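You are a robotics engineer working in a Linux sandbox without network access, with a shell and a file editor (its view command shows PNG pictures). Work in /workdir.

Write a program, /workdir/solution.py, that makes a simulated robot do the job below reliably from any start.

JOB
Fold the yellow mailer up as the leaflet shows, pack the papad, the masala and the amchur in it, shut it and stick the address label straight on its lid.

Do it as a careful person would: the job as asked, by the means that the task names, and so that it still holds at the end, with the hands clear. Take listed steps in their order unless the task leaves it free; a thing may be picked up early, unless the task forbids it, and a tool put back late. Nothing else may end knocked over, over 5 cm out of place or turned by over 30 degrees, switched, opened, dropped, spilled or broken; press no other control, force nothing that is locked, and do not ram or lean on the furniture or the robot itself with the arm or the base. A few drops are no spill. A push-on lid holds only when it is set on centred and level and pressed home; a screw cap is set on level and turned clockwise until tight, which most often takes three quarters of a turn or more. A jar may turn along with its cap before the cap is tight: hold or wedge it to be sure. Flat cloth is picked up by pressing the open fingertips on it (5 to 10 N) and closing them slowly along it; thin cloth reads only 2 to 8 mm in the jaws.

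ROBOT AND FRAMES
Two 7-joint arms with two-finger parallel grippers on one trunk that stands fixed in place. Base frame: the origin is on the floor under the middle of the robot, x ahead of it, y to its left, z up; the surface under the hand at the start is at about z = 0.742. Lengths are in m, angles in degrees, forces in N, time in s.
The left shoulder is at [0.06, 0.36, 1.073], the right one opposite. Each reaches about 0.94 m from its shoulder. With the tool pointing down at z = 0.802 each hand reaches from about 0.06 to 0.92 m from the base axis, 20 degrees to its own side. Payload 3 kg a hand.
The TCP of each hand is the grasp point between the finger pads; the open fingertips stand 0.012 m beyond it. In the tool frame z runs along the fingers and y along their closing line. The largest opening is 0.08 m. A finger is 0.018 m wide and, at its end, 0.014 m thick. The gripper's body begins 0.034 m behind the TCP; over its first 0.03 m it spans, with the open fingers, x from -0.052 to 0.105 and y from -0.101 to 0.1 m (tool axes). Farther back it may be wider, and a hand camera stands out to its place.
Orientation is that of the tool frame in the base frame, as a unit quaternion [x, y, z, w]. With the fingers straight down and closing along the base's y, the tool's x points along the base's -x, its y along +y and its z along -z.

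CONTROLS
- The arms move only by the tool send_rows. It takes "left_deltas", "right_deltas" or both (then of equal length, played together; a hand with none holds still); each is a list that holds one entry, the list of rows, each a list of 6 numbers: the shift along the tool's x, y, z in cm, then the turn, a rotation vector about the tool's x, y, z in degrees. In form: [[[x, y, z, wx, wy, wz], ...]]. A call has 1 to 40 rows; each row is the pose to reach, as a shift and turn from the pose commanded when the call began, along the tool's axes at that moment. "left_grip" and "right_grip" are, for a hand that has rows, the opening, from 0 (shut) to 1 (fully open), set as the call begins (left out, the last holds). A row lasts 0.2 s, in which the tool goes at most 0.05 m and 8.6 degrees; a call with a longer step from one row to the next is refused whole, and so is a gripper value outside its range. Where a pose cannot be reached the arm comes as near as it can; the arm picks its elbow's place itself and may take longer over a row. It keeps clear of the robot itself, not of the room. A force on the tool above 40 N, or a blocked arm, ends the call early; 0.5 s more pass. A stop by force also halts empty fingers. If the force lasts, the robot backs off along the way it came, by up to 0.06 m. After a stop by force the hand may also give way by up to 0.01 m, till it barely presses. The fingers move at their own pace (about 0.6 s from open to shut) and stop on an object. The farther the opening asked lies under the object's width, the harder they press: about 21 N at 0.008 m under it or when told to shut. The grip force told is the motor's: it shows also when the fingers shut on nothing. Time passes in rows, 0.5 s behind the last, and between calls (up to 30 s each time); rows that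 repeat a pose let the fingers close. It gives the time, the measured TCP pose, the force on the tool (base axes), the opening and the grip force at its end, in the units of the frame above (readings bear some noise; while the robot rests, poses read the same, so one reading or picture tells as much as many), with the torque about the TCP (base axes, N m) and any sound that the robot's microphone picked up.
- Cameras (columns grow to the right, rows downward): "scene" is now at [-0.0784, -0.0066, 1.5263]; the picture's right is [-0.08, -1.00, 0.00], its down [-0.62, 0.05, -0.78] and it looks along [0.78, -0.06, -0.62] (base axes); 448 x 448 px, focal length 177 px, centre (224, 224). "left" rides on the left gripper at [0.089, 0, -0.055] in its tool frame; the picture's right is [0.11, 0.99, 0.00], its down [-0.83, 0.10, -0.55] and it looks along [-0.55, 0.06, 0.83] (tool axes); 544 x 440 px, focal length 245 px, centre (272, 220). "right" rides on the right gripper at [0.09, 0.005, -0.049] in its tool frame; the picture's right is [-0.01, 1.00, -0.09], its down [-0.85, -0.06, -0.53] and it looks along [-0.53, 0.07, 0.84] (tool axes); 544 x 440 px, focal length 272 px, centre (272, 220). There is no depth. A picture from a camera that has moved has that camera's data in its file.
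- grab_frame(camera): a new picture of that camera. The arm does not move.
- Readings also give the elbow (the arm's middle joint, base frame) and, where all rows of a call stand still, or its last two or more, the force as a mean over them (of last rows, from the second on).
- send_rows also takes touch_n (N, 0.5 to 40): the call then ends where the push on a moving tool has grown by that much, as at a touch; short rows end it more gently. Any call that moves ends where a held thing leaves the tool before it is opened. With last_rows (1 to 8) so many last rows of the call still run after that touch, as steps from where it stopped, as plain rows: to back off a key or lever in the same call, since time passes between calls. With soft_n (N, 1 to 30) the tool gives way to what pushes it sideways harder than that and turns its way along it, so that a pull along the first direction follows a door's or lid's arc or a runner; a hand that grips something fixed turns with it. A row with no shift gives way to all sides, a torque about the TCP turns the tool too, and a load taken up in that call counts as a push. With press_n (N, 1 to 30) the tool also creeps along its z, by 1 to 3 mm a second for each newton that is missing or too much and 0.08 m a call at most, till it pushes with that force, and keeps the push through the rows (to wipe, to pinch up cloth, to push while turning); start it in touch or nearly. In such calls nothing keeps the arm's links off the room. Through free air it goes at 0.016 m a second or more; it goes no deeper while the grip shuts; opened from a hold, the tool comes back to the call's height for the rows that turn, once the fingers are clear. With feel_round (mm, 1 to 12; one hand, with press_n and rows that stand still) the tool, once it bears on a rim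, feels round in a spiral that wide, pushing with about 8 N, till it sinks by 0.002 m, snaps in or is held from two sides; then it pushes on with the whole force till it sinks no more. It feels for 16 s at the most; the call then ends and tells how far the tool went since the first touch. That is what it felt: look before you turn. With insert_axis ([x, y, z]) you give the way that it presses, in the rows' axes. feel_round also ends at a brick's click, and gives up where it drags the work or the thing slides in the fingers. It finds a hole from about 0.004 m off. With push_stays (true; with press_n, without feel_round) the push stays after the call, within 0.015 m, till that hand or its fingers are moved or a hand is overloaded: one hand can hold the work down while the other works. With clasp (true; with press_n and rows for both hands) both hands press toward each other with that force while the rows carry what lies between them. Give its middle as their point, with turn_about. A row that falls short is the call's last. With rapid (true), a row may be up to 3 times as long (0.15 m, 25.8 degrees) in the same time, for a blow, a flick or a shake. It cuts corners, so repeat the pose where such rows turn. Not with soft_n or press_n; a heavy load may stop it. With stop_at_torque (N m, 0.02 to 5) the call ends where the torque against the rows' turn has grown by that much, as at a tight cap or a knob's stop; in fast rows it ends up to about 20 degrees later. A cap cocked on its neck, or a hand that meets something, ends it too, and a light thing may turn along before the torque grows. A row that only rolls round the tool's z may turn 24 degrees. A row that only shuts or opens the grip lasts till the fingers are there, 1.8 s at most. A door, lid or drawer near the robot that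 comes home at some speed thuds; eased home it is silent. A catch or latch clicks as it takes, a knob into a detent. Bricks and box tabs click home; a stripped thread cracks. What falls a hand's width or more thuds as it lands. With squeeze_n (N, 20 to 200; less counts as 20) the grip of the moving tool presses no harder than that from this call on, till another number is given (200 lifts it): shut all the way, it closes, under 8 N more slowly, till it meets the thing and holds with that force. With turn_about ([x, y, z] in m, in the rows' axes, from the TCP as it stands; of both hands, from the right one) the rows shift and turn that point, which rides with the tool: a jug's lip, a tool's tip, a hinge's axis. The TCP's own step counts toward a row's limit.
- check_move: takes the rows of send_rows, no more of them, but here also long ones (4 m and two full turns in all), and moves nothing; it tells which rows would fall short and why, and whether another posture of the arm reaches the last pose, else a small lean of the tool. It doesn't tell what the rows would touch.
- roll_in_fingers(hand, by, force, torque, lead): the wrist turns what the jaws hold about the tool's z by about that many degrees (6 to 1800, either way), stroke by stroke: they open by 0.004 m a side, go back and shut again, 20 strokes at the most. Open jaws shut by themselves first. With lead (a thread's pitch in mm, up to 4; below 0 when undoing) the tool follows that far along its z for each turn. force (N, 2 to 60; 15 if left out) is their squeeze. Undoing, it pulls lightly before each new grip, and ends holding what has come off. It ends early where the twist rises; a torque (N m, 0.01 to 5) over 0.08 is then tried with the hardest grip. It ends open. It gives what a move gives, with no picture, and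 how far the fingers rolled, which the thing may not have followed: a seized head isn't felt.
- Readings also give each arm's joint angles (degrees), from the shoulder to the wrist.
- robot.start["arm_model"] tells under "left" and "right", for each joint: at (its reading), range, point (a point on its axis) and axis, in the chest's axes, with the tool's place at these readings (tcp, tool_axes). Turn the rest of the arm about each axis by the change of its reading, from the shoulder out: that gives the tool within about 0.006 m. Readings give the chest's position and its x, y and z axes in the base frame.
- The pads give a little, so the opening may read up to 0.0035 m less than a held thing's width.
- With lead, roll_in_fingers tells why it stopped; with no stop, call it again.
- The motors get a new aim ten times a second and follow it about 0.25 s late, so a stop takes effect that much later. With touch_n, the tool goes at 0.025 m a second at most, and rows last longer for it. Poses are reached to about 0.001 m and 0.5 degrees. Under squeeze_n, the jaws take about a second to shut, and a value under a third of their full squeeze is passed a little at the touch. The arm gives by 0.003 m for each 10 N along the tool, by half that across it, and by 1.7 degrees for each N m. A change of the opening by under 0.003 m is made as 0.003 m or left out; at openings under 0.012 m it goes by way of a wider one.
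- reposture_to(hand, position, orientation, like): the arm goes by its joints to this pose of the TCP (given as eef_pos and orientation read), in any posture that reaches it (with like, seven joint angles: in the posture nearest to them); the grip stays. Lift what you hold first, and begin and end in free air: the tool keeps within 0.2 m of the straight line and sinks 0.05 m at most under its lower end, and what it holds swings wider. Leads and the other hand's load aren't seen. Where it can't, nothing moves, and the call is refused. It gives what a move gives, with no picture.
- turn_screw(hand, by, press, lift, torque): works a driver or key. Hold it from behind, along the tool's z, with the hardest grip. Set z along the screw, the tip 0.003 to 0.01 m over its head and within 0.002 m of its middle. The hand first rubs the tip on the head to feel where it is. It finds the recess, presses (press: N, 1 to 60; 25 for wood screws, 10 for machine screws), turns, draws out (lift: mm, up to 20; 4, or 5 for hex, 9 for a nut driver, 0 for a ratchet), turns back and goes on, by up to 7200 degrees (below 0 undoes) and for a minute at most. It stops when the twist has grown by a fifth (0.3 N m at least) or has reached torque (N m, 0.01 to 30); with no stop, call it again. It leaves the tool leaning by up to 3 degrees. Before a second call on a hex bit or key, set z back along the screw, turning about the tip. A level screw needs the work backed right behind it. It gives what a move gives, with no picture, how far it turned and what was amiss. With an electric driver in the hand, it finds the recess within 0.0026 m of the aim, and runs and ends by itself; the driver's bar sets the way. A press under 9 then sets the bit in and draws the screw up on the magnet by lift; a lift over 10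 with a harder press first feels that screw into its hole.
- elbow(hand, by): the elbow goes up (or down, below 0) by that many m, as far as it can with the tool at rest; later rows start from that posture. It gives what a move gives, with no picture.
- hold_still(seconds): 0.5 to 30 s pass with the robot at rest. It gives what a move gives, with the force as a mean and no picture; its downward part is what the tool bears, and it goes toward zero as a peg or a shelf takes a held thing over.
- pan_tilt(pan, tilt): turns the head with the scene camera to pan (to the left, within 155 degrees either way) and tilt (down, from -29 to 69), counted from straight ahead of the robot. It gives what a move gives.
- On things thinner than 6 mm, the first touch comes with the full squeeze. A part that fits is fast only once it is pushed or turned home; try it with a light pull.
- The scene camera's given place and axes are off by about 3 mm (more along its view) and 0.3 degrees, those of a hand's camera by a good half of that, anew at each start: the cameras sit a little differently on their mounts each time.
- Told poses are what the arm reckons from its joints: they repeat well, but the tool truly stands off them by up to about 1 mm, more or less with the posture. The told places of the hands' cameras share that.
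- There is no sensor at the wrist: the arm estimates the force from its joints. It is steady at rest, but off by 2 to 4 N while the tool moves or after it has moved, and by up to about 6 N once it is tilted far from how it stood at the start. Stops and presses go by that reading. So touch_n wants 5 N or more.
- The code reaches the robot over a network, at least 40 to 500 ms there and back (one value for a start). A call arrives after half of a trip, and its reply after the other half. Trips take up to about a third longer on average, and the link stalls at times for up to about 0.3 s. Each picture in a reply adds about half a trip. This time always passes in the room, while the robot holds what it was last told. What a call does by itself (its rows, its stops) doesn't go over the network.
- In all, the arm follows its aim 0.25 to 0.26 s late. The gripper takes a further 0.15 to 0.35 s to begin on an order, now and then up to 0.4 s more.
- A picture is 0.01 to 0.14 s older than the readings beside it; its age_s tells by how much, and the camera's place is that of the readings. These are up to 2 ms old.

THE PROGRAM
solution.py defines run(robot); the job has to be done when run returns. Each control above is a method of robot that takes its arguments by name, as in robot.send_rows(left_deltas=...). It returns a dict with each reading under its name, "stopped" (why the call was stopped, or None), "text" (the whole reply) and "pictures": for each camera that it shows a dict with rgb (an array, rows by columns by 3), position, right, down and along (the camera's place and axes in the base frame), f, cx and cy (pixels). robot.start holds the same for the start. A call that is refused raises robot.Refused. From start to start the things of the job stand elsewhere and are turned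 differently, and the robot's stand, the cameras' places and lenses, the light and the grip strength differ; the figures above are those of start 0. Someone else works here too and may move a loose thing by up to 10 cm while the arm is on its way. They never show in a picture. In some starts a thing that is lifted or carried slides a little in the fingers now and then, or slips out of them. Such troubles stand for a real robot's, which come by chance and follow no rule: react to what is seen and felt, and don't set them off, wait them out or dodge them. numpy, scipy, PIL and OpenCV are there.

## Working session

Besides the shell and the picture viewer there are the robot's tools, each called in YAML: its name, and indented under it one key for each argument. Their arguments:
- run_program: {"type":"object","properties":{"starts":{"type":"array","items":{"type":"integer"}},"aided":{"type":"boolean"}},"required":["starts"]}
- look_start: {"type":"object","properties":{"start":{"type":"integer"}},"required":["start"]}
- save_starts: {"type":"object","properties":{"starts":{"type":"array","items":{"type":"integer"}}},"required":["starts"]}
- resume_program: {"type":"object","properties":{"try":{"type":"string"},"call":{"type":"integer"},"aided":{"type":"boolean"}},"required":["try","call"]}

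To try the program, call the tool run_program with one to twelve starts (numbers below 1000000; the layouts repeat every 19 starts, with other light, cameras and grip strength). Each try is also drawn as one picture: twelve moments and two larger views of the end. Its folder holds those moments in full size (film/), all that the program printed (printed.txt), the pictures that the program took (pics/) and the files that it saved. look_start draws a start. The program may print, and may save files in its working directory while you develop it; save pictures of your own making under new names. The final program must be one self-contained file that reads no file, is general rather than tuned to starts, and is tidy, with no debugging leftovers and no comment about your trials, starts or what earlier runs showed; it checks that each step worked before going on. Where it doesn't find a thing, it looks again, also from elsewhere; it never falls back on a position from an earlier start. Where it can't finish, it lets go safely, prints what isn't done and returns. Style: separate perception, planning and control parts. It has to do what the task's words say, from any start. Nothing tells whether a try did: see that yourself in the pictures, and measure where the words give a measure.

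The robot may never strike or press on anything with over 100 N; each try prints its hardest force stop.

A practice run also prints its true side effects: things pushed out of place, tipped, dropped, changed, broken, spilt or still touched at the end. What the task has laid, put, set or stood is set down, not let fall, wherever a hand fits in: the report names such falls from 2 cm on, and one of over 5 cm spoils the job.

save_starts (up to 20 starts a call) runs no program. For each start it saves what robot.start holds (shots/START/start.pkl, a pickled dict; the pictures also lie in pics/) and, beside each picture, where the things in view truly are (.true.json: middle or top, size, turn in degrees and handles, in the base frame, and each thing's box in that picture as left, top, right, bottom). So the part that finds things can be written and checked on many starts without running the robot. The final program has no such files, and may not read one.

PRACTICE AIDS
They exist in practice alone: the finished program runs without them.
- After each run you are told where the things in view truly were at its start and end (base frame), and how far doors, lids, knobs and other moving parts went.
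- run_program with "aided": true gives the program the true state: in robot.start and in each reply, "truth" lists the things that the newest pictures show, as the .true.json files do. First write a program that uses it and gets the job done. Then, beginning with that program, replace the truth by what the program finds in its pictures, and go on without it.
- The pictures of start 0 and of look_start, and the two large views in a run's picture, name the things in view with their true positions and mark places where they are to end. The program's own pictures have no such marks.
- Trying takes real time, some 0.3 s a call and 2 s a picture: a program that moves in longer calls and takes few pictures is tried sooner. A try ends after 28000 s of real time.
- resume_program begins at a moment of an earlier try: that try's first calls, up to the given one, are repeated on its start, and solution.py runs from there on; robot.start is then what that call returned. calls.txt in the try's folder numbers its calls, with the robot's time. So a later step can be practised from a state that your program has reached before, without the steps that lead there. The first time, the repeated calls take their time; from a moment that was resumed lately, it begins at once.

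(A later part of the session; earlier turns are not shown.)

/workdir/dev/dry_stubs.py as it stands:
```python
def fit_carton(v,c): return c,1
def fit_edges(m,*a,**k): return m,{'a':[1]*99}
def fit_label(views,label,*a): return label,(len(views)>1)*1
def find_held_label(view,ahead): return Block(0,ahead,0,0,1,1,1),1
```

```bash
cd /workdir && grep -n "def attempt" dev/dry2.py && sed -i -E 's/(def attempt\([^)]*)\)/\1,tries=3)/' dev/dry2.py && OMP_NUM_THREADS=1 timeout 400 python3 dev/dry2.py 13 17 2>&1 | tail -5; cmp <(cat src/[a-z]_*.py) solution.py && echo clean; awk '{ if (length($0)>131) print FILENAME": "FNR }' solution.py
```

```text
59:    def attempt(s,title,step,worked=None):
13 [0.69, 0.12, -80.0] drag: r j2 0@9 | front: r j2 1@15 | back: r j2 0@17 | lay_label: arm 9@17
raised papad 0.12
17 [0.49, -0.06, -70.0] ear: l j6 2@4 | pack: r room 4@5 | take_label: r j4 2@16, r room 5@18
clean
```

run_program:
  starts: [126,131,135,136,137,138,139,140,141,142,143,144]

```text
start 126: the program ran to its end; ended at 1165 s after 515 calls; force stops 0; side effects: none; picture: runs/098_start126/film.png
truly, at the start (base frame, m): yellow mailer middle [0.499, 0.002, 0.74], turned -89.0 degrees; papad middle [0.478, 0.264, 0.748], turned 58.0 degrees; yellow mailer inside top [0.503, 0.002, 0.742], turned -89.0 degrees; masala middle [0.614, 0.383, 0.749], turned -118.0 degrees; amchur middle [0.48, 0.421, 0.749], turned 93.0 degrees; address label middle [0.695, -0.302, 0.814], turned -103.0 degrees; yellow mailer right back ear middle [0.579, -0.11, 0.74], turned to 0.0 degrees (shut 90.0, open 0.0); yellow mailer right lid wing middle [0.657, -0.097, 0.74], turned to 0.0 degrees (shut 90.0, open 0.0); yellow mailer right outer wall middle [0.503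, -0.12, 0.74], turned to -0.0 degrees (shut 90.0, open 0.0); yellow mailer right wall top middle [0.503, -0.15, 0.74], turned to -0.0 degrees (shut 90.0, open 0.0); yellow mailer back wall middle [0.578, 0.004, 0.74], turned to -0.0 degrees (shut 90.0, open 0.0); yellow mailer lid middle [0.654, 0.006, 0.74], turned to -0.0 degrees (shut 90.0, open 0.0); yellow mailer right inner wall middle [0.504, -0.179, 0.74], turned to 0.0 degrees (shut 90.0, open 0.0); yellow mailer left inner wall middle [0.495, 0.184, 0.74], turned to -0.0 degrees (shut 90.0, open 0.0); yellow mailer tuck flap middle [0.727, 0.008, 0.74], turned to -0.0 degrees (shut 90.0, open 0.0); yellow mailer left wall top middle [0.495, 0.154, 0.74], turned to -0.0 degrees (shut 90.0, open 0.0)
truly, at the end (base frame, m): address label middle [0.487, -0.061, 0.793], turned -81.0 degrees; yellow mailer right wall top middle [0.498, -0.131, 0.794], turned to 94.5 degrees (shut 90.0, open 0.0); yellow mailer left wall top middle [0.472, 0.051, 0.794], turned to 90.0 degrees (shut 90.0, open 0.0); yellow mailer right lid wing middle [0.498, -0.122, 0.772], turned to 90.3 degrees (shut 90.0, open 0.0); yellow mailer right outer wall middle [0.499, -0.134, 0.767], turned to 89.5 degrees (shut 90.0, open 0.0); yellow mailer left lid wing middle [0.474, 0.043, 0.772], turned to 90.3 degrees (shut 90.0, open 0.0); yellow mailer left outer wall middle [0.471, 0.054, 0.767], turned to 89.5 degrees (shut 90.0, open 0.0); yellow mailer right inner wall middle [0.498, -0.127, 0.767], turned to 84.7 degrees (shut 90.0, open 0.0); yellow mailer left inner wall middle [0.472, 0.047, 0.768], turned to 89.2 degrees (shut 90.0, open 0.0); yellow mailer lid middle [0.486, -0.04, 0.792], turned to 91.5 degrees (shut 90.0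, open 0.0); yellow mailer front wall middle [0.434, -0.047, 0.767], turned to 89.3 degrees (shut 90.0, open 0.0); yellow mailer tuck flap middle [0.437, -0.047, 0.766], turned to 88.0 degrees (shut 90.0, open 0.0); yellow mailer back wall middle [0.535, -0.033, 0.767], turned to 91.1 degrees (shut 90.0, open 0.0); label feeder middle [0.739, -0.311, 0.776], turned -103.0 degrees
truly, parts that move: yellow mailer right back ear turns from 90 (shut) to 0 (open) degrees: 0 at the start, -7.4 to 136.2 on the way, 89.4 at the end; yellow mailer right lid wing turns from 90 (shut) to 0 (open) degrees: 0 at the start, 0 to 151.9 on the way, 90.3 at the end; yellow mailer right outer wall turns from 90 (shut) to 0 (open) degrees: -0 at the start, -1.1 to 90.5 on the way, 89.5 at the end; yellow mailer right wall top turns from 90 (shut) to 0 (open) degrees: -0 at the start, -0.2 to 98.4 on the way, 94.5 at the end; yellow mailer back wall turns from 90 (shut) to 0 (open) degrees: -0 at the start, -0 to 91.4 on the way, 91.1 at the end; yellow mailer lid turns from 90 (shut) to 0 (open) degrees: -0 at the start, -1 to 91.5 on the way, 91.5 at the end; yellow mailer right inner wall turns from 90 (shut) to 0 (open) degrees: 0 at the start, 0 to 108.9 on the way, 84.7 at the end; yellow mailer left inner wall turns from 90 (shut) to 0 (open) degrees: -0 at the start, -0 to 128.5 on the way, 89.2 at the end
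The mailer is folded, packed, shut and labelled.

start 131: the program ran to its end; ended at 809 s after 400 calls; force stops 0; side effects: none; picture: runs/098_start131/film.png
truly, at the start (base frame, m): yellow mailer middle [0.421, -0.297, 0.748], turned -85.0 degrees; papad middle [0.637, -0.011, 0.756], turned -112.0 degrees; yellow mailer inside top [0.426, -0.297, 0.749], turned -85.0 degrees; masala middle [0.548, -0.099, 0.757], turned 20.0 degrees; amchur middle [0.563, 0.06, 0.757], turned -123.0 degrees; address label middle [0.411, -0.587, 0.822], turned -130.0 degrees; yellow mailer left inner wall middle [0.405, -0.114, 0.748], turned to -0.0 degrees (shut 90.0, open 0.0); yellow mailer right front ear middle [0.349, -0.416, 0.748], turned to -0.0 degrees (shut 90.0, open 0.0); yellow mailer right outer wall middle [0.432, -0.417, 0.748], turned to -0.0 degrees (shut 90.0, open 0.0); yellow mailer right wall top middle [0.435, -0.449, 0.748], turned to -0.0 degrees (shut 90.0, open 0.0); yellow mailer left wall top middle [0.408, -0.145, 0.748], turned to -0.0 degrees (shut 90.0, open 0.0); yellow mailer right inner wall middle [0.437, -0.48, 0.748], turned to -0.0 degrees (shut 90.0, open 0.0); yellow mailer left back ear middle [0.494, -0.178, 0.748], turned to 0.0 degrees (shut 90.0, open 0.0); yellow mailer front wall middle [0.338, -0.305, 0.748], turned to 0.0 degrees (shut 90.0, open 0.0); yellow mailer left outer wall middle [0.411, -0.177, 0.748], turned to -0.0 degrees (shut 90.0, open 0.0); yellow mailer right back ear middle [0.513, -0.402, 0.748], turned to 0.0 degrees (shut 90.0, open 0.0)
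truly, at the end (base frame, m): yellow mailer middle [0.457, 0.004, 0.748], turned -74.0 degrees; papad middle [0.791, -0.008, 0.756], turned -11.0 degrees; yellow mailer inside top [0.461, 0.006, 0.749], turned -74.0 degrees; masala middle [0.8, 0.08, 0.757], turned -59.0 degrees; amchur middle [0.751, -0.113, 0.757], turned -36.0 degrees; address label middle [0.411, -0.587, 0.822], turned -130.0 degrees; yellow mailer left lid wing middle [0.481, 0.117, 0.859], turned to -1.4 degrees (shut 90.0, open 0.0); yellow mailer tuck flap middle [0.506, 0.019, 0.938], turned to -0.0 degrees (shut 90.0, open 0.0); yellow mailer right lid wing middle [0.538, -0.077, 0.859], turned to 0.0 degrees (shut 90.0, open 0.0); yellow mailer left wall top middle [0.432, 0.089, 0.806], turned to 79.8 degrees (shut 90.0, open 0.0); yellow mailer lid middle [0.509, 0.02, 0.859], turned to 3.8 degrees (shut 90.0, open 0.0); yellow mailer right inner wall middle [0.506, -0.163, 0.776], turned to 34.1 degrees (shut 90.0, open 0.0); yellow mailer left outer wall middle [0.431, 0.093, 0.777], turned to 89.6 degrees (shut 90.0, open 0.0); yellow mailer left inner wall middle [0.433, 0.086, 0.779], turned to 99.3 degrees (shut 90.0, open 0.0); yellow mailer right front ear middle [0.453, -0.092, 0.775], turned to 81.7 degrees (shut 90.0, open 0.0); yellow mailer right back ear middle [0.514, -0.075, 0.776], turned to 79.5 degrees (shut 90.0, open 0.0)
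truly, parts that move: yellow mailer left inner wall turns from 90 (shut) to 0 (open) degrees: -0 at the start, -0 to 127.5 on the way, 99.3 at the end; yellow mailer right front ear turns from 90 (shut) to 0 (open) degrees: -0 at the start, -11.5 to 138.3 on the way, 81.7 at the end; yellow mailer right outer wall turns from 90 (shut) to 0 (open) degrees: -0 at the start, -0.9 to 6 on the way, 5.9 at the end; yellow mailer right wall top turns from 90 (shut) to 0 (open) degrees: -0 at the start, -0.2 to 17.1 on the way, 7.3 at the end; yellow mailer left wall top turns from 90 (shut) to 0 (open) degrees: -0 at the start, -0.2 to 79.9 on the way, 79.8 at the end; yellow mailer right inner wall turns from 90 (shut) to 0 (open) degrees: -0 at the start, -0 to 72.6 on the way, 34.1 at the end; yellow mailer left back ear turns from 90 (shut) to 0 (open) degrees: 0 at the start, -6.6 to 136.7 on the way, 89.5 at the end; yellow mailer front wall turns from 90 (shut) to 0 (open) degrees: 0 at the start, 0 to 140.2 on the way, 90.9 at the end
While trying to roll the right wall over: the right wall does not click home
While trying to roll the right wall over: the right wall does not click home
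While trying to roll the right wall over: the right wall does not click home
Not done: roll the right wall over; pack the papad; pack the masala; pack the amchur; fold in the right wing; fold in the left wing; fold the flap; shut the lid; turn the box for labelling; take the label; lay the label on the lid; press the label on straight

start 135: the program ran to its end; ended at 1219 s after 550 calls; force stops 1, the hardest at 40 N; side effects: none; picture: runs/098_start135/film.png
truly, at the start (base frame, m): yellow mailer middle [0.556, -0.086, 0.736], turned -105.0 degrees; papad middle [0.75, 0.143, 0.743], turned 168.0 degrees; yellow mailer inside top [0.56, -0.087, 0.737], turned -105.0 degrees; masala middle [0.517, 0.314, 0.745], turned 95.0 degrees; amchur middle [0.418, 0.195, 0.744], turned 73.0 degrees; address label middle [0.656, -0.448, 0.81], turned -117.0 degrees; yellow mailer right inner wall middle [0.509, -0.261, 0.736], turned to 0.0 degrees (shut 90.0, open 0.0); yellow mailer right wall top middle [0.516, -0.233, 0.736], turned to -0.0 degrees (shut 90.0, open 0.0); yellow mailer right outer wall middle [0.524, -0.204, 0.736], turned to -0.0 degrees (shut 90.0, open 0.0); yellow mailer right front ear middle [0.453, -0.176, 0.736], turned to -0.0 degrees (shut 90.0, open 0.0); yellow mailer right back ear middle [0.6, -0.215, 0.736], turned to 0.0 degrees (shut 90.0, open 0.0); yellow mailer front wall middle [0.482, -0.066, 0.736], turned to 0.0 degrees (shut 90.0, open 0.0); yellow mailer right lid wing middle [0.677, -0.225, 0.736], turned to 0.0 degrees (shut 90.0, open 0.0); yellow mailer back wall middle [0.631, -0.106, 0.736], turned to -0.0 degrees (shut 90.0, open 0.0); yellow mailer left inner wall middle [0.603,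 0.089, 0.736], turned to 0.0 degrees (shut 90.0, open 0.0); yellow mailer left wall top middle [0.596, 0.061, 0.736], turned to -0.0 degrees (shut 90.0, open 0.0)
truly, at the end (base frame, m): address label middle [0.558, -0.064, 0.789], turned -76.0 degrees; yellow mailer right wall top middle [0.575, -0.133, 0.79], turned to 81.9 degrees (shut 90.0, open 0.0); yellow mailer left wall top middle [0.529, 0.046, 0.79], turned to 86.5 degrees (shut 90.0, open 0.0); yellow mailer right lid wing middle [0.574, -0.124, 0.768], turned to 90.3 degrees (shut 90.0, open 0.0); yellow mailer right outer wall middle [0.576, -0.136, 0.763], turned to 89.5 degrees (shut 90.0, open 0.0); yellow mailer left lid wing middle [0.533, 0.038, 0.768], turned to 89.6 degrees (shut 90.0, open 0.0); yellow mailer right inner wall middle [0.574, -0.129, 0.764], turned to 97.3 degrees (shut 90.0, open 0.0); yellow mailer left outer wall middle [0.529, 0.049, 0.763], turned to 89.5 degrees (shut 90.0, open 0.0); yellow mailer left inner wall middle [0.53, 0.042, 0.764], turned to 92.7 degrees (shut 90.0, open 0.0); yellow mailer lid middle [0.553, -0.043, 0.787], turned to 91.5 degrees (shut 90.0, open 0.0); yellow mailer front wall middle [0.503, -0.056, 0.762], turned to 89.4 degrees (shut 90.0, open 0.0); yellow mailer tuck flap middle [0.506, -0.055, 0.762], turned to 88.0 degrees (shut 90.0, open 0.0); yellow mailer back wall middle [0.601, -0.031, 0.763], turned to 91.1 degrees (shut 90.0, open 0.0); label feeder middle [0.696, -0.469, 0.772], turned -117.0 degrees; mailer leaflet middle [0.933, -0.119, 0.867], turned -82.0 degrees
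truly, parts that move: yellow mailer right inner wall turns from 90 (shut) to 0 (open) degrees: 0 at the start, 0 to 129.9 on the way, 97.3 at the end; yellow mailer right wall top turns from 90 (shut) to 0 (open) degrees: -0 at the start, -0.2 to 82 on the way, 81.9 at the end; yellow mailer right outer wall turns from 90 (shut) to 0 (open) degrees: -0 at the start, -1.1 to 90.6 on the way, 89.5 at the end; yellow mailer right front ear turns from 90 (shut) to 0 (open) degrees: -0 at the start, -11.8 to 139.1 on the way, 89.4 at the end; yellow mailer right back ear turns from 90 (shut) to 0 (open) degrees: 0 at the start, -6.7 to 136.2 on the way, 89.4 at the end; yellow mailer front wall turns from 90 (shut) to 0 (open) degrees: 0 at the start, 0 to 140.3 on the way, 89.4 at the end; yellow mailer right lid wing turns from 90 (shut) to 0 (open) degrees: 0 at the start, 0 to 152.2 on the way, 90.3 at the end; yellow mailer back wall turns from 90 (shut) to 0 (open) degrees: -0 at the start, -0 to 91.4 on the way, 91.1 at the end
The mailer is folded, packed, shut and labelled.

start 136: the program ran to its end; ended at 1076 s after 516 calls; force stops 0; side effects: none; picture: runs/098_start136/film.png
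truly, at the start (base frame, m): yellow mailer middle [0.543, 0.049, 0.739], turned -89.0 degrees; papad middle [0.458, 0.416, 0.747], turned 4.0 degrees; yellow mailer inside top [0.547, 0.049, 0.74], turned -89.0 degrees; masala middle [0.639, 0.458, 0.747], turned 0.0 degrees; amchur middle [0.612, 0.359, 0.747], turned 178.0 degrees; address label middle [0.703, -0.347, 0.813], turned -51.0 degrees; yellow mailer right front ear middle [0.466, -0.06, 0.739], turned to -0.0 degrees (shut 90.0, open 0.0); yellow mailer front wall middle [0.463, 0.048, 0.739], turned to 0.0 degrees (shut 90.0, open 0.0); yellow mailer right outer wall middle [0.545, -0.067, 0.739], turned to -0.0 degrees (shut 90.0, open 0.0); yellow mailer right wall top middle [0.546, -0.098, 0.739], turned to -0.0 degrees (shut 90.0, open 0.0); yellow mailer right inner wall middle [0.546, -0.129, 0.739], turned to -0.0 degrees (shut 90.0, open 0.0); yellow mailer left inner wall middle [0.54, 0.227, 0.739], turned to -0.0 degrees (shut 90.0, open 0.0); yellow mailer left wall top middle [0.541, 0.197, 0.739], turned to -0.0 degrees (shut 90.0, open 0.0); yellow mailer left front ear middle [0.462, 0.156, 0.739], turned to -0.0 degrees (shut 90.0, open 0.0); yellow mailer left outer wall middle [0.541, 0.166, 0.739], turned to -0.0 degrees (shut 90.0, open 0.0); yellow mailer right back ear middle [0.624, -0.058, 0.739], turned to 0.0 degrees (shut 90.0, open 0.0)
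truly, at the end (base frame, m): address label middle [0.517, 0.032, 0.794], turned -83.0 degrees; yellow mailer left wall top middle [0.503, 0.136, 0.795], turned to 80.8 degrees (shut 90.0, open 0.0); yellow mailer right wall top middle [0.522, -0.034, 0.795], turned to 91.7 degrees (shut 90.0, open 0.0); yellow mailer right lid wing middle [0.522, -0.026, 0.772], turned to 90.6 degrees (shut 90.0, open 0.0); yellow mailer right outer wall middle [0.522, -0.037, 0.767], turned to 89.5 degrees (shut 90.0, open 0.0); yellow mailer left lid wing middle [0.505, 0.127, 0.772], turned to 93.0 degrees (shut 90.0, open 0.0); yellow mailer left outer wall middle [0.503, 0.139, 0.767], turned to 89.6 degrees (shut 90.0, open 0.0); yellow mailer left inner wall middle [0.504, 0.132, 0.769], turned to 98.4 degrees (shut 90.0, open 0.0); yellow mailer right inner wall middle [0.521, -0.03, 0.767], turned to 87.6 degrees (shut 90.0, open 0.0); yellow mailer lid middle [0.513, 0.051, 0.792], turned to 91.5 degrees (shut 90.0, open 0.0); yellow mailer front wall middle [0.46, 0.045, 0.766], turned to 89.4 degrees (shut 90.0, open 0.0); yellow mailer tuck flap middle [0.463, 0.045, 0.766], turned to 88.0 degrees (shut 90.0, open 0.0); yellow mailer back wall middle [0.565, 0.056, 0.767], turned to 91.1 degrees (shut 90.0, open 0.0); label feeder middle [0.739, -0.319, 0.775], turned -51.0 degrees
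truly, parts that move: yellow mailer right front ear turns from 90 (shut) to 0 (open) degrees: -0 at the start, -12.7 to 139.7 on the way, 89.4 at the end; yellow mailer front wall turns from 90 (shut) to 0 (open) degrees: 0 at the start, 0 to 140.8 on the way, 89.4 at the end; yellow mailer right outer wall turns from 90 (shut) to 0 (open) degrees: -0 at the start, -0.6 to 90.5 on the way, 89.5 at the end; yellow mailer right wall top turns from 90 (shut) to 0 (open) degrees: -0 at the start, -0.2 to 91.9 on the way, 91.7 at the end; yellow mailer right inner wall turns from 90 (shut) to 0 (open) degrees: -0 at the start, -0 to 122.8 on the way, 87.6 at the end; yellow mailer left inner wall turns from 90 (shut) to 0 (open) degrees: -0 at the start, -0 to 128.8 on the way, 98.4 at the end; yellow mailer left wall top turns from 90 (shut) to 0 (open) degrees: -0 at the start, -0.2 to 81 on the way, 80.8 at the end; yellow mailer left front ear turns from 90 (shut) to 0 (open) degrees: -0 at the start, -12.7 to 138.9 on the way, 89.5 at the end
The mailer is folded, packed, shut and labelled.

start 137: the program ran to its end; ended at 1246 s after 624 calls; force stops 0; side effects: none; picture: runs/098_start137/film.png
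truly, at the start (base frame, m): yellow mailer middle [0.449, -0.037, 0.738], turned -79.0 degrees; papad middle [0.577, 0.329, 0.745], turned -80.0 degrees; yellow mailer inside top [0.454, -0.036, 0.739], turned -79.0 degrees; masala middle [0.659, 0.22, 0.747], turned -43.0 degrees; amchur middle [0.477, 0.308, 0.747], turned 34.0 degrees; address label middle [0.526, -0.348, 0.812], turned -70.0 degrees; yellow mailer right lid wing middle [0.639, -0.111, 0.738], turned to 0.0 degrees (shut 90.0, open 0.0); yellow mailer right back ear middle [0.555, -0.135, 0.738], turned to 0.0 degrees (shut 90.0, open 0.0); label feeder middle [0.569, -0.333, 0.774], turned -70.0 degrees; yellow mailer lid middle [0.617, -0.004, 0.738], turned to -0.0 degrees (shut 90.0, open 0.0); yellow mailer right wall top middle [0.481, -0.198, 0.738], turned to -0.0 degrees (shut 90.0, open 0.0); yellow mailer left inner wall middle [0.411, 0.158, 0.738], turned to -0.0 degrees (shut 90.0, open 0.0); yellow mailer right outer wall middle [0.474, -0.163, 0.738], turned to -0.0 degrees (shut 90.0, open 0.0); yellow mailer right inner wall middle [0.487, -0.231, 0.738], turned to -0.0 degrees (shut 90.0, open 0.0); yellow mailer back wall middle [0.534, -0.02, 0.738], turned to -0.0 degrees (shut 90.0, open 0.0); yellow mailer left wall top middle [0.418, 0.125, 0.738], turned to -0.0 degrees (shut 90.0, open 0.0)
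truly, at the end (base frame, m): address label middle [0.592, 0.084, 0.801], turned -67.0 degrees; yellow mailer right wall top middle [0.616, 0.017, 0.802], turned to 80.6 degrees (shut 90.0, open 0.0); yellow mailer left wall top middle [0.544, 0.19, 0.802], turned to 83.6 degrees (shut 90.0, open 0.0); yellow mailer right lid wing middle [0.613, 0.026, 0.776], turned to 92.1 degrees (shut 90.0, open 0.0); yellow mailer left lid wing middle [0.548, 0.181, 0.776], turned to 92.7 degrees (shut 90.0, open 0.0); yellow mailer left outer wall middle [0.543, 0.193, 0.77], turned to 89.6 degrees (shut 90.0, open 0.0); yellow mailer right outer wall middle [0.617, 0.014, 0.77], turned to 89.6 degrees (shut 90.0, open 0.0); yellow mailer right inner wall middle [0.614, 0.021, 0.772], turned to 98.7 degrees (shut 90.0, open 0.0); yellow mailer left inner wall middle [0.545, 0.186, 0.771], turned to 95.7 degrees (shut 90.0, open 0.0); yellow mailer lid middle [0.58, 0.104, 0.799], turned to 91.5 degrees (shut 90.0, open 0.0); yellow mailer front wall middle [0.529, 0.082, 0.769], turned to 89.4 degrees (shut 90.0, open 0.0); yellow mailer tuck flap middle [0.532, 0.083, 0.769], turned to 88.1 degrees (shut 90.0, open 0.0); yellow mailer back wall middle [0.629, 0.124, 0.77], turned to 91.0 degrees (shut 90.0, open 0.0); label feeder middle [0.569, -0.333, 0.774], turned -70.0 degrees; mailer leaflet middle [0.874, 0.097, 0.869], turned -74.0 degrees
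truly, parts that move: yellow mailer right lid wing turns from 90 (shut) to 0 (open) degrees: 0 at the start, 0 to 155.2 on the way, 92.1 at the end; yellow mailer right back ear turns from 90 (shut) to 0 (open) degrees: 0 at the start, -6.7 to 137.6 on the way, 89.5 at the end; yellow mailer lid turns from 90 (shut) to 0 (open) degrees: -0 at the start, -0 to 91.5 on the way, 91.5 at the end; yellow mailer right wall top turns from 90 (shut) to 0 (open) degrees: -0 at the start, -0.2 to 99.3 on the way, 80.6 at the end; yellow mailer left inner wall turns from 90 (shut) to 0 (open) degrees: -0 at the start, -0 to 131.3 on the way, 95.7 at the end; yellow mailer right outer wall turns from 90 (shut) to 0 (open) degrees: -0 at the start, -1.3 to 90.4 on the way, 89.6 at the end; yellow mailer right inner wall turns from 90 (shut) to 0 (open) degrees: -0 at the start, -0 to 112.5 on the way, 98.7 at the end; yellow mailer back wall turns from 90 (shut) to 0 (open) degrees: -0 at the start, -0 to 91.2 on the way, 91 at the end
While trying to pack the papad: stopped in row 8 (left hand): the held thing left the tool; the commanded pose is now the measured one
While trying to pack the papad: the papad is no longer there
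The mailer is folded, packed, shut and labelled.

start 138: the program ran to its end; ended at 1106 s after 569 calls; force stops 0; side effects: none; picture: runs/098_start138/film.png
truly, at the start (base frame, m): yellow mailer middle [0.464, -0.139, 0.745], turned -114.0 degrees; papad middle [0.498, 0.193, 0.752], turned -143.0 degrees; yellow mailer inside top [0.468, -0.141, 0.747], turned -114.0 degrees; masala middle [0.576, 0.148, 0.753], turned -70.0 degrees; amchur middle [0.711, 0.032, 0.754], turned 131.0 degrees; address label middle [0.599, -0.498, 0.819], turned -63.0 degrees; yellow mailer right outer wall middle [0.413, -0.255, 0.745], turned to -0.0 degrees (shut 90.0, open 0.0); yellow mailer right wall top middle [0.399, -0.284, 0.745], turned to 0.0 degrees (shut 90.0, open 0.0); yellow mailer right back ear middle [0.491, -0.28, 0.745], turned to 0.0 degrees (shut 90.0, open 0.0); yellow mailer right inner wall middle [0.387, -0.313, 0.745], turned to 0.0 degrees (shut 90.0, open 0.0); yellow mailer right front ear middle [0.341, -0.214, 0.745], turned to -0.0 degrees (shut 90.0, open 0.0); yellow mailer right lid wing middle [0.571, -0.304, 0.745], turned to 0.0 degrees (shut 90.0, open 0.0); yellow mailer back wall middle [0.54, -0.173, 0.745], turned to -0.0 degrees (shut 90.0, open 0.0); yellow mailer front wall middle [0.388, -0.106, 0.745], turned to -0.0 degrees (shut 90.0, open 0.0); yellow mailer lid middle [0.615, -0.206, 0.745], turned to -0.0 degrees (shut 90.0, open 0.0); yellow mailer tuck flap middle [0.686, -0.238, 0.745], turned to -0.0 degrees (shut 90.0, open 0.0)
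truly, at the end (base frame, m): address label middle [0.543, -0.03, 0.802], turned -74.0 degrees; yellow mailer right wall top middle [0.563, -0.099, 0.803], turned to 94.4 degrees (shut 90.0, open 0.0); yellow mailer left wall top middle [0.514, 0.084, 0.804], turned to 79.0 degrees (shut 90.0, open 0.0); yellow mailer right lid wing middle [0.562, -0.09, 0.78], turned to 90.9 degrees (shut 90.0, open 0.0); yellow mailer right outer wall middle [0.564, -0.102, 0.774], turned to 89.5 degrees (shut 90.0, open 0.0); yellow mailer right inner wall middle [0.562, -0.095, 0.775], turned to 84.9 degrees (shut 90.0, open 0.0); yellow mailer left lid wing middle [0.517, 0.075, 0.78], turned to 91.4 degrees (shut 90.0, open 0.0); yellow mailer left outer wall middle [0.513, 0.087, 0.774], turned to 89.6 degrees (shut 90.0, open 0.0); yellow mailer left inner wall middle [0.515, 0.08, 0.776], turned to 100.1 degrees (shut 90.0, open 0.0); yellow mailer lid middle [0.539, -0.007, 0.801], turned to 91.5 degrees (shut 90.0, open 0.0); yellow mailer front wall middle [0.486, -0.022, 0.774], turned to 89.4 degrees (shut 90.0, open 0.0); yellow mailer tuck flap middle [0.489, -0.021, 0.773], turned to 88.0 degrees (shut 90.0, open 0.0); yellow mailer back wall middle [0.59, 0.007, 0.774], turned to 91.0 degrees (shut 90.0, open 0.0); mailer leaflet middle [0.896, -0.19, 0.877], turned -101.0 degrees; label feeder middle [0.639, -0.477, 0.781], turned -63.0 degrees
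truly, parts that move: yellow mailer right outer wall turns from 90 (shut) to 0 (open) degrees: -0 at the start, -1.1 to 90.4 on the way, 89.5 at the end; yellow mailer right wall top turns from 90 (shut) to 0 (open) degrees: 0 at the start, -0.2 to 94.9 on the way, 94.4 at the end; yellow mailer right back ear turns from 90 (shut) to 0 (open) degrees: 0 at the start, -7 to 137.1 on the way, 89.5 at the end; yellow mailer right inner wall turns from 90 (shut) to 0 (open) degrees: 0 at the start, 0 to 112.8 on the way, 84.9 at the end; yellow mailer right front ear turns from 90 (shut) to 0 (open) degrees: -0 at the start, -12.8 to 140.5 on the way, 89.5 at the end; yellow mailer right lid wing turns from 90 (shut) to 0 (open) degrees: 0 at the start, 0 to 154.5 on the way, 90.9 at the end; yellow mailer back wall turns from 90 (shut) to 0 (open) degrees: -0 at the start, -0 to 91.3 on the way, 91 at the end; yellow mailer front wall turns from 90 (shut) to 0 (open) degrees: -0 at the start, -0 to 140.9 on the way, 89.4 at the end
While trying to put the papad aside: the papad is no longer there
The mailer is folded, packed, shut and labelled.

start 139: the program ran to its end; ended at 1074 s after 522 calls; force stops 1, the hardest at 47 N; side effects: none; picture: runs/098_start139/film.png
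truly, at the start (base frame, m): yellow mailer middle [0.46, 0.011, 0.733], turned -69.0 degrees; papad middle [0.339, 0.372, 0.741], turned -91.0 degrees; yellow mailer inside top [0.464, 0.013, 0.734], turned -69.0 degrees; masala middle [0.564, 0.322, 0.742], turned 120.0 degrees; amchur middle [0.515, 0.475, 0.742], turned -163.0 degrees; address label middle [0.7, -0.265, 0.807], turned -93.0 degrees; yellow mailer left lid wing middle [0.571, 0.167, 0.733], turned to 0.0 degrees (shut 90.0, open 0.0); yellow mailer front wall middle [0.385, -0.018, 0.733], turned to 0.0 degrees (shut 90.0, open 0.0); yellow mailer left inner wall middle [0.391, 0.188, 0.733], turned to -0.0 degrees (shut 90.0, open 0.0); yellow mailer left back ear middle [0.493, 0.146, 0.733], turned to 0.0 degrees (shut 90.0, open 0.0); yellow mailer right front ear middle [0.428, -0.123, 0.733], turned to -0.0 degrees (shut 90.0, open 0.0); yellow mailer left wall top middle [0.403, 0.158, 0.733], turned to -0.0 degrees (shut 90.0, open 0.0); yellow mailer right outer wall middle [0.505, -0.105, 0.733], turned to -0.0 degrees (shut 90.0, open 0.0); yellow mailer left outer wall middle [0.415, 0.127, 0.733], turned to -0.0 degrees (shut 90.0, open 0.0); yellow mailer left front ear middle [0.345, 0.088, 0.733], turned to -0.0 degrees (shut 90.0, open 0.0); yellow mailer right wall top middle [0.517, -0.136, 0.733], turned to -0.0 degrees (shut 90.0, open 0.0)
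truly, at the end (base frame, m): address label middle [0.472, -0.082, 0.792], turned -77.0 degrees; yellow mailer left wall top middle [0.446, 0.03, 0.793], turned to 85.2 degrees (shut 90.0, open 0.0); yellow mailer right wall top middle [0.487, -0.148, 0.793], turned to 84.5 degrees (shut 90.0, open 0.0); yellow mailer left lid wing middle [0.449, 0.023, 0.769], turned to 89.6 degrees (shut 90.0, open 0.0); yellow mailer right lid wing middle [0.486, -0.14, 0.769], turned to 90.6 degrees (shut 90.0, open 0.0); yellow mailer left outer wall middle [0.445, 0.034, 0.763], turned to 89.5 degrees (shut 90.0, open 0.0); yellow mailer right outer wall middle [0.487, -0.151, 0.763], turned to 89.6 degrees (shut 90.0, open 0.0); yellow mailer left inner wall middle [0.447, 0.027, 0.764], turned to 94.1 degrees (shut 90.0, open 0.0); yellow mailer right inner wall middle [0.486, -0.144, 0.764], turned to 94.7 degrees (shut 90.0, open 0.0); yellow mailer lid middle [0.467, -0.059, 0.79], turned to 91.5 degrees (shut 90.0, open 0.0); yellow mailer front wall middle [0.416, -0.07, 0.762], turned to 89.3 degrees (shut 90.0, open 0.0); yellow mailer tuck flap middle [0.419, -0.069, 0.762], turned to 88.1 degrees (shut 90.0, open 0.0); yellow mailer back wall middle [0.515, -0.048, 0.763], turned to 91.1 degrees (shut 90.0, open 0.0); label feeder middle [0.746, -0.268, 0.769], turned -93.0 degrees
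truly, parts that move: yellow mailer left lid wing turns from 90 (shut) to 0 (open) degrees: 0 at the start, -0.1 to 151.4 on the way, 89.6 at the end; yellow mailer front wall turns from 90 (shut) to 0 (open) degrees: 0 at the start, 0 to 141 on the way, 89.3 at the end; yellow mailer left inner wall turns from 90 (shut) to 0 (open) degrees: -0 at the start, -0 to 131.4 on the way, 94.1 at the end; yellow mailer left back ear turns from 90 (shut) to 0 (open) degrees: 0 at the start, -6.7 to 135.2 on the way, 89.4 at the end; yellow mailer right front ear turns from 90 (shut) to 0 (open) degrees: -0 at the start, -12.9 to 140.2 on the way, 89.4 at the end; yellow mailer left wall top turns from 90 (shut) to 0 (open) degrees: -0 at the start, -0.1 to 85.3 on the way, 85.2 at the end; yellow mailer right outer wall turns from 90 (shut) to 0 (open) degrees: -0 at the start, -1.5 to 90.5 on the way, 89.6 at the end; yellow mailer left outer wall turns from 90 (shut) to 0 (open) degrees: -0 at the start, -0 to 90.5 on the way, 89.5 at the end
The mailer is folded, packed, shut and labelled.

start 140: the program ran to its end; ended at 1046 s after 555 calls; force stops 0; side effects: none; picture: runs/098_start140/film.png
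truly, at the start (base frame, m): yellow mailer middle [0.618, -0.073, 0.737], turned -139.0 degrees; papad middle [0.833, 0.246, 0.745], turned -178.0 degrees; yellow mailer inside top [0.621, -0.077, 0.738], turned -139.0 degrees; masala middle [0.527, 0.329, 0.745], turned -19.0 degrees; amchur middle [0.623, 0.155, 0.745], turned -63.0 degrees; address label middle [0.811, -0.42, 0.811], turned -82.0 degrees; yellow mailer right wall top middle [0.507, -0.171, 0.737], turned to 0.0 degrees (shut 90.0, open 0.0); yellow mailer right outer wall middle [0.533, -0.148, 0.737], turned to -0.0 degrees (shut 90.0, open 0.0); yellow mailer right inner wall middle [0.482, -0.193, 0.737], turned to 0.0 degrees (shut 90.0, open 0.0); yellow mailer right back ear middle [0.597, -0.206, 0.737], turned to 0.0 degrees (shut 90.0, open 0.0); yellow mailer right front ear middle [0.483, -0.077, 0.737], turned to -0.0 degrees (shut 90.0, open 0.0); yellow mailer back wall middle [0.676, -0.139, 0.737], turned to 0.0 degrees (shut 90.0, open 0.0); yellow mailer right lid wing middle [0.662, -0.266, 0.737], turned to -0.0 degrees (shut 90.0, open 0.0); yellow mailer front wall middle [0.56, -0.008, 0.737], turned to -0.0 degrees (shut 90.0, open 0.0); yellow mailer left front ear middle [0.639, 0.059, 0.737], turned to -0.0 degrees (shut 90.0, open 0.0); yellow mailer lid middle [0.733, -0.204, 0.737], turned to 0.0 degrees (shut 90.0, open 0.0)
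truly, at the end (base frame, m): address label middle [0.532, -0.044, 0.798], turned -72.0 degrees; yellow mailer left wall top middle [0.501, 0.051, 0.8], turned to 76.9 degrees (shut 90.0, open 0.0); yellow mailer right wall top middle [0.55, -0.099, 0.799], turned to 90.4 degrees (shut 90.0, open 0.0); yellow mailer right lid wing middle [0.548, -0.09, 0.774], turned to 93.2 degrees (shut 90.0, open 0.0); yellow mailer right outer wall middle [0.552, -0.103, 0.768], turned to 89.6 degrees (shut 90.0, open 0.0); yellow mailer left lid wing middle [0.505, 0.042, 0.774], turned to 92.9 degrees (shut 90.0, open 0.0); yellow mailer left outer wall middle [0.5, 0.054, 0.768], turned to 89.7 degrees (shut 90.0, open 0.0); yellow mailer left inner wall middle [0.502, 0.047, 0.77], turned to 102.2 degrees (shut 90.0, open 0.0); yellow mailer right inner wall middle [0.549, -0.096, 0.769], turned to 88.9 degrees (shut 90.0, open 0.0); yellow mailer lid middle [0.526, -0.024, 0.796], turned to 91.4 degrees (shut 90.0, open 0.0); yellow mailer front wall middle [0.472, -0.042, 0.767], turned to 89.4 degrees (shut 90.0, open 0.0); yellow mailer tuck flap middle [0.474, -0.041, 0.767], turned to 88.2 degrees (shut 90.0, open 0.0); yellow mailer back wall middle [0.579, -0.007, 0.768], turned to 91.0 degrees (shut 90.0, open 0.0); label feeder middle [0.855, -0.414, 0.773], turned -82.0 degrees
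truly, parts that move: yellow mailer right wall top turns from 90 (shut) to 0 (open) degrees: 0 at the start, -0.2 to 90.8 on the way, 90.4 at the end; yellow mailer right outer wall turns from 90 (shut) to 0 (open) degrees: -0 at the start, -0.7 to 90.5 on the way, 89.6 at the end; yellow mailer right inner wall turns from 90 (shut) to 0 (open) degrees: 0 at the start, 0 to 123 on the way, 88.9 at the end; yellow mailer right back ear turns from 90 (shut) to 0 (open) degrees: 0 at the start, -5.5 to 137.8 on the way, 89.5 at the end; yellow mailer right front ear turns from 90 (shut) to 0 (open) degrees: -0 at the start, -14.3 to 140.7 on the way, 89.5 at the end; yellow mailer back wall turns from 90 (shut) to 0 (open) degrees: 0 at the start, 0 to 91.2 on the way, 91 at the end; yellow mailer right lid wing turns from 90 (shut) to 0 (open) degrees: -0 at the start, -0 to 157.4 on the way, 93.2 at the end; yellow mailer front wall turns from 90 (shut) to 0 (open) degrees: -0 at the start, -0 to 141.7 on the way, 89.4 at the end
The mailer is folded, packed, shut and labelled.

start 141: the program ran to its end; ended at 1064 s after 556 calls; force stops 0; side effects: none; picture: runs/098_start141/film.png
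truly, at the start (base frame, m): yellow mailer middle [0.551, 0.026, 0.733], turned -74.0 degrees; papad middle [0.637, 0.236, 0.741], turned -68.0 degrees; yellow mailer inside top [0.555, 0.027, 0.735], turned -74.0 degrees; masala middle [0.648, 0.404, 0.742], turned 126.0 degrees; amchur middle [0.548, 0.358, 0.742], turned -1.0 degrees; address label middle [0.659, -0.322, 0.807], turned -44.0 degrees; yellow mailer right inner wall middle [0.599, -0.138, 0.733], turned to -0.0 degrees (shut 90.0, open 0.0); yellow mailer right wall top middle [0.591, -0.109, 0.733], turned to -0.0 degrees (shut 90.0, open 0.0); yellow mailer right outer wall middle [0.582, -0.08, 0.733], turned to -0.0 degrees (shut 90.0, open 0.0); yellow mailer right front ear middle [0.503, -0.095, 0.733], turned to -0.0 degrees (shut 90.0, open 0.0); label feeder middle [0.691, -0.289, 0.769], turned -44.0 degrees; yellow mailer right back ear middle [0.657, -0.049, 0.733], turned to 0.0 degrees (shut 90.0, open 0.0); yellow mailer front wall middle [0.473, 0.003, 0.733], turned to 0.0 degrees (shut 90.0, open 0.0); yellow mailer left inner wall middle [0.502, 0.19, 0.733], turned to -0.0 degrees (shut 90.0, open 0.0); yellow mailer back wall middle [0.629, 0.049, 0.733], turned to -0.0 degrees (shut 90.0, open 0.0); yellow mailer right lid wing middle [0.732, -0.015, 0.733], turned to 0.0 degrees (shut 90.0, open 0.0)
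truly, at the end (base frame, m): address label middle [0.513, 0.088, 0.788], turned -88.0 degrees; yellow mailer left wall top middle [0.508, 0.185, 0.789], turned to 82.2 degrees (shut 90.0, open 0.0); yellow mailer right wall top middle [0.515, 0.027, 0.788], turned to 94.5 degrees (shut 90.0, open 0.0); yellow mailer left outer wall middle [0.508, 0.188, 0.761], turned to 89.5 degrees (shut 90.0, open 0.0); yellow mailer left lid wing middle [0.51, 0.176, 0.766], turned to 91.5 degrees (shut 90.0, open 0.0); yellow mailer right lid wing middle [0.516, 0.036, 0.766], turned to 92.5 degrees (shut 90.0, open 0.0); yellow mailer right outer wall middle [0.515, 0.024, 0.761], turned to 89.5 degrees (shut 90.0, open 0.0); yellow mailer left inner wall middle [0.509, 0.181, 0.763], turned to 97.0 degrees (shut 90.0, open 0.0); yellow mailer right inner wall middle [0.515, 0.031, 0.761], turned to 84.7 degrees (shut 90.0, open 0.0); yellow mailer lid middle [0.512, 0.106, 0.786], turned to 91.5 degrees (shut 90.0, open 0.0); yellow mailer front wall middle [0.458, 0.104, 0.761], turned to 89.4 degrees (shut 90.0, open 0.0); yellow mailer tuck flap middle [0.461, 0.104, 0.76], turned to 88.0 degrees (shut 90.0, open 0.0); yellow mailer back wall middle [0.565, 0.108, 0.761], turned to 91.0 degrees (shut 90.0, open 0.0); label feeder middle [0.691, -0.289, 0.769], turned -44.0 degrees
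truly, parts that move: yellow mailer right inner wall turns from 90 (shut) to 0 (open) degrees: -0 at the start, -0 to 110.3 on the way, 84.7 at the end; yellow mailer right wall top turns from 90 (shut) to 0 (open) degrees: -0 at the start, -0.2 to 95.1 on the way, 94.5 at the end; yellow mailer right outer wall turns from 90 (shut) to 0 (open) degrees: -0 at the start, -0.9 to 90.4 on the way, 89.5 at the end; yellow mailer right front ear turns from 90 (shut) to 0 (open) degrees: -0 at the start, -11.5 to 139.1 on the way, 89.5 at the end; yellow mailer right back ear turns from 90 (shut) to 0 (open) degrees: 0 at the start, -6.1 to 137 on the way, 89.5 at the end; yellow mailer front wall turns from 90 (shut) to 0 (open) degrees: 0 at the start, 0 to 140.1 on the way, 89.4 at the end; yellow mailer left inner wall turns from 90 (shut) to 0 (open) degrees: -0 at the start, -0 to 130.5 on the way, 97 at the end; yellow mailer back wall turns from 90 (shut) to 0 (open) degrees: -0 at the start, -0 to 91.4 on the way, 91 at the end
While trying to put the amchur aside: the amchur is no longer there
The mailer is folded, packed, shut and labelled.

start 142: the program ran to its end; ended at 1266 s after 611 calls; force stops 0; side effects: none; picture: runs/098_start142/film.png
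truly, at the start (base frame, m): yellow mailer middle [0.451, -0.283, 0.737], turned -119.0 degrees; papad middle [0.514, 0.102, 0.744], turned 157.0 degrees; yellow mailer inside top [0.455, -0.285, 0.738], turned -119.0 degrees; masala middle [0.525, -0.001, 0.745], turned -111.0 degrees; amchur middle [0.764, -0.08, 0.746], turned 90.0 degrees; address label middle [0.633, -0.643, 0.811], turned -130.0 degrees; yellow mailer right back ear middle [0.474, -0.414, 0.737], turned to 0.0 degrees (shut 90.0, open 0.0); yellow mailer right outer wall middle [0.397, -0.383, 0.737], turned to -0.0 degrees (shut 90.0, open 0.0); yellow mailer right wall top middle [0.381, -0.412, 0.737], turned to -0.0 degrees (shut 90.0, open 0.0); yellow mailer back wall middle [0.525, -0.323, 0.737], turned to -0.0 degrees (shut 90.0, open 0.0); yellow mailer right inner wall middle [0.365, -0.441, 0.737], turned to -0.0 degrees (shut 90.0, open 0.0); yellow mailer right lid wing middle [0.553, -0.446, 0.737], turned to 0.0 degrees (shut 90.0, open 0.0); yellow mailer left inner wall middle [0.538, -0.125, 0.737], turned to -0.0 degrees (shut 90.0, open 0.0); yellow mailer lid middle [0.598, -0.363, 0.737], turned to -0.0 degrees (shut 90.0, open 0.0); yellow mailer right front ear middle [0.329, -0.335, 0.737], turned to -0.0 degrees (shut 90.0, open 0.0); yellow mailer left wall top middle [0.522, -0.154, 0.737], turned to -0.0 degrees (shut 90.0, open 0.0)
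truly, at the end (base frame, m): address label middle [0.54, -0.182, 0.796], turned -80.0 degrees; yellow mailer right wall top middle [0.55, -0.242, 0.797], turned to 93.4 degrees (shut 90.0, open 0.0); yellow mailer left wall top middle [0.524, -0.082, 0.797], turned to 87.8 degrees (shut 90.0, open 0.0); yellow mailer right lid wing middle [0.55, -0.233, 0.773], turned to 91.6 degrees (shut 90.0, open 0.0); yellow mailer right outer wall middle [0.551, -0.245, 0.767], turned to 89.6 degrees (shut 90.0, open 0.0); yellow mailer right inner wall middle [0.55, -0.238, 0.767], turned to 85.9 degrees (shut 90.0, open 0.0); yellow mailer left lid wing middle [0.527, -0.09, 0.773], turned to 91.3 degrees (shut 90.0, open 0.0); yellow mailer left outer wall middle [0.524, -0.079, 0.767], turned to 89.5 degrees (shut 90.0, open 0.0); yellow mailer left inner wall middle [0.525, -0.086, 0.768], turned to 91.5 degrees (shut 90.0, open 0.0); yellow mailer lid middle [0.538, -0.162, 0.794], turned to 91.5 degrees (shut 90.0, open 0.0); yellow mailer front wall middle [0.483, -0.171, 0.767], turned to 89.4 degrees (shut 90.0, open 0.0); yellow mailer tuck flap middle [0.486, -0.17, 0.766], turned to 88.1 degrees (shut 90.0, open 0.0); yellow mailer back wall middle [0.59, -0.153, 0.767], turned to 91.0 degrees (shut 90.0, open 0.0); mailer leaflet middle [0.86, -0.393, 0.868], turned -103.0 degrees; label feeder middle [0.668, -0.672, 0.773], turned -130.0 degrees
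truly, parts that move: yellow mailer right back ear turns from 90 (shut) to 0 (open) degrees: 0 at the start, -6.7 to 139.2 on the way, 89.5 at the end; yellow mailer right outer wall turns from 90 (shut) to 0 (open) degrees: -0 at the start, -0.9 to 90.5 on the way, 89.6 at the end; yellow mailer right wall top turns from 90 (shut) to 0 (open) degrees: -0 at the start, -0.2 to 94.9 on the way, 93.4 at the end; yellow mailer back wall turns from 90 (shut) to 0 (open) degrees: -0 at the start, -0 to 91.3 on the way, 91 at the end; yellow mailer right inner wall turns from 90 (shut) to 0 (open) degrees: -0 at the start, -0 to 131.1 on the way, 85.9 at the end; yellow mailer right lid wing turns from 90 (shut) to 0 (open) degrees: 0 at the start, 0 to 154.5 on the way, 91.6 at the end; yellow mailer left inner wall turns from 90 (shut) to 0 (open) degrees: -0 at the start, -0 to 128.8 on the way, 91.5 at the end; yellow mailer lid turns from 90 (shut) to 0 (open) degrees: -0 at the start, -0 to 91.5 on the way, 91.5 at the end
While trying to put the amchur aside: stopped in row 3 (right hand): the held thing left the tool; the commanded pose is now the measured one
While trying to put the amchur aside: stopped in row 5 (right hand): the held thing left the tool; the commanded pose is now the measured one
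The mailer is folded, packed, shut and labelled.

start 143: the program ran to its end; ended at 1125 s after 558 calls; force stops 0; side effects: none; picture: runs/098_start143/film.png
truly, at the start (base frame, m): yellow mailer middle [0.453, -0.186, 0.732], turned -55.0 degrees; papad middle [0.606, 0.092, 0.739], turned 74.0 degrees; yellow mailer inside top [0.457, -0.184, 0.734], turned -55.0 degrees; masala middle [0.515, 0.133, 0.741], turned -119.0 degrees; amchur middle [0.669, 0.17, 0.741], turned 61.0 degrees; address label middle [0.511, -0.513, 0.806], turned -90.0 degrees; yellow mailer right inner wall middle [0.558, -0.335, 0.732], turned to -0.0 degrees (shut 90.0, open 0.0); label feeder middle [0.556, -0.514, 0.768], turned -90.0 degrees; yellow mailer right wall top middle [0.539, -0.308, 0.732], turned to -0.0 degrees (shut 90.0, open 0.0); yellow mailer right outer wall middle [0.52, -0.28, 0.732], turned to -0.0 degrees (shut 90.0, open 0.0); yellow mailer right front ear middle [0.446, -0.32, 0.732], turned to -0.0 degrees (shut 90.0, open 0.0); yellow mailer right back ear middle [0.582, -0.224, 0.732], turned to 0.0 degrees (shut 90.0, open 0.0); yellow mailer tuck flap middle [0.656, -0.043, 0.732], turned to -0.0 degrees (shut 90.0, open 0.0); yellow mailer left lid wing middle [0.536, -0.011, 0.732], turned to 0.0 degrees (shut 90.0, open 0.0); yellow mailer right lid wing middle [0.646, -0.167, 0.732], turned to 0.0 degrees (shut 90.0, open 0.0); yellow mailer lid middle [0.591, -0.089, 0.732], turned to -0.0 degrees (shut 90.0, open 0.0)
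truly, at the end (base frame, m): address label middle [0.495, -0.089, 0.793], turned -82.0 degrees; yellow mailer right wall top middle [0.499, -0.151, 0.793], turned to 93.4 degrees (shut 90.0, open 0.0); yellow mailer left wall top middle [0.477, 0.012, 0.793], turned to 86.6 degrees (shut 90.0, open 0.0); yellow mailer right lid wing middle [0.499, -0.141, 0.768], turned to 93.0 degrees (shut 90.0, open 0.0); yellow mailer right outer wall middle [0.499, -0.154, 0.763], turned to 89.6 degrees (shut 90.0, open 0.0); yellow mailer left lid wing middle [0.48, 0.002, 0.768], turned to 92.8 degrees (shut 90.0, open 0.0); yellow mailer right inner wall middle [0.498, -0.147, 0.763], turned to 85.9 degrees (shut 90.0, open 0.0); yellow mailer left outer wall middle [0.477, 0.015, 0.763], turned to 89.5 degrees (shut 90.0, open 0.0); yellow mailer left inner wall middle [0.478, 0.008, 0.764], turned to 92.8 degrees (shut 90.0, open 0.0); yellow mailer lid middle [0.489, -0.07, 0.791], turned to 91.5 degrees (shut 90.0, open 0.0); yellow mailer front wall middle [0.434, -0.077, 0.762], turned to 89.4 degrees (shut 90.0, open 0.0); yellow mailer tuck flap middle [0.437, -0.076, 0.762], turned to 88.1 degrees (shut 90.0, open 0.0); yellow mailer back wall middle [0.542, -0.063, 0.763], turned to 91.0 degrees (shut 90.0, open 0.0); label feeder middle [0.556, -0.514, 0.768], turned -90.0 degrees; mailer leaflet middle [0.846, -0.229, 0.864], turned -102.0 degrees
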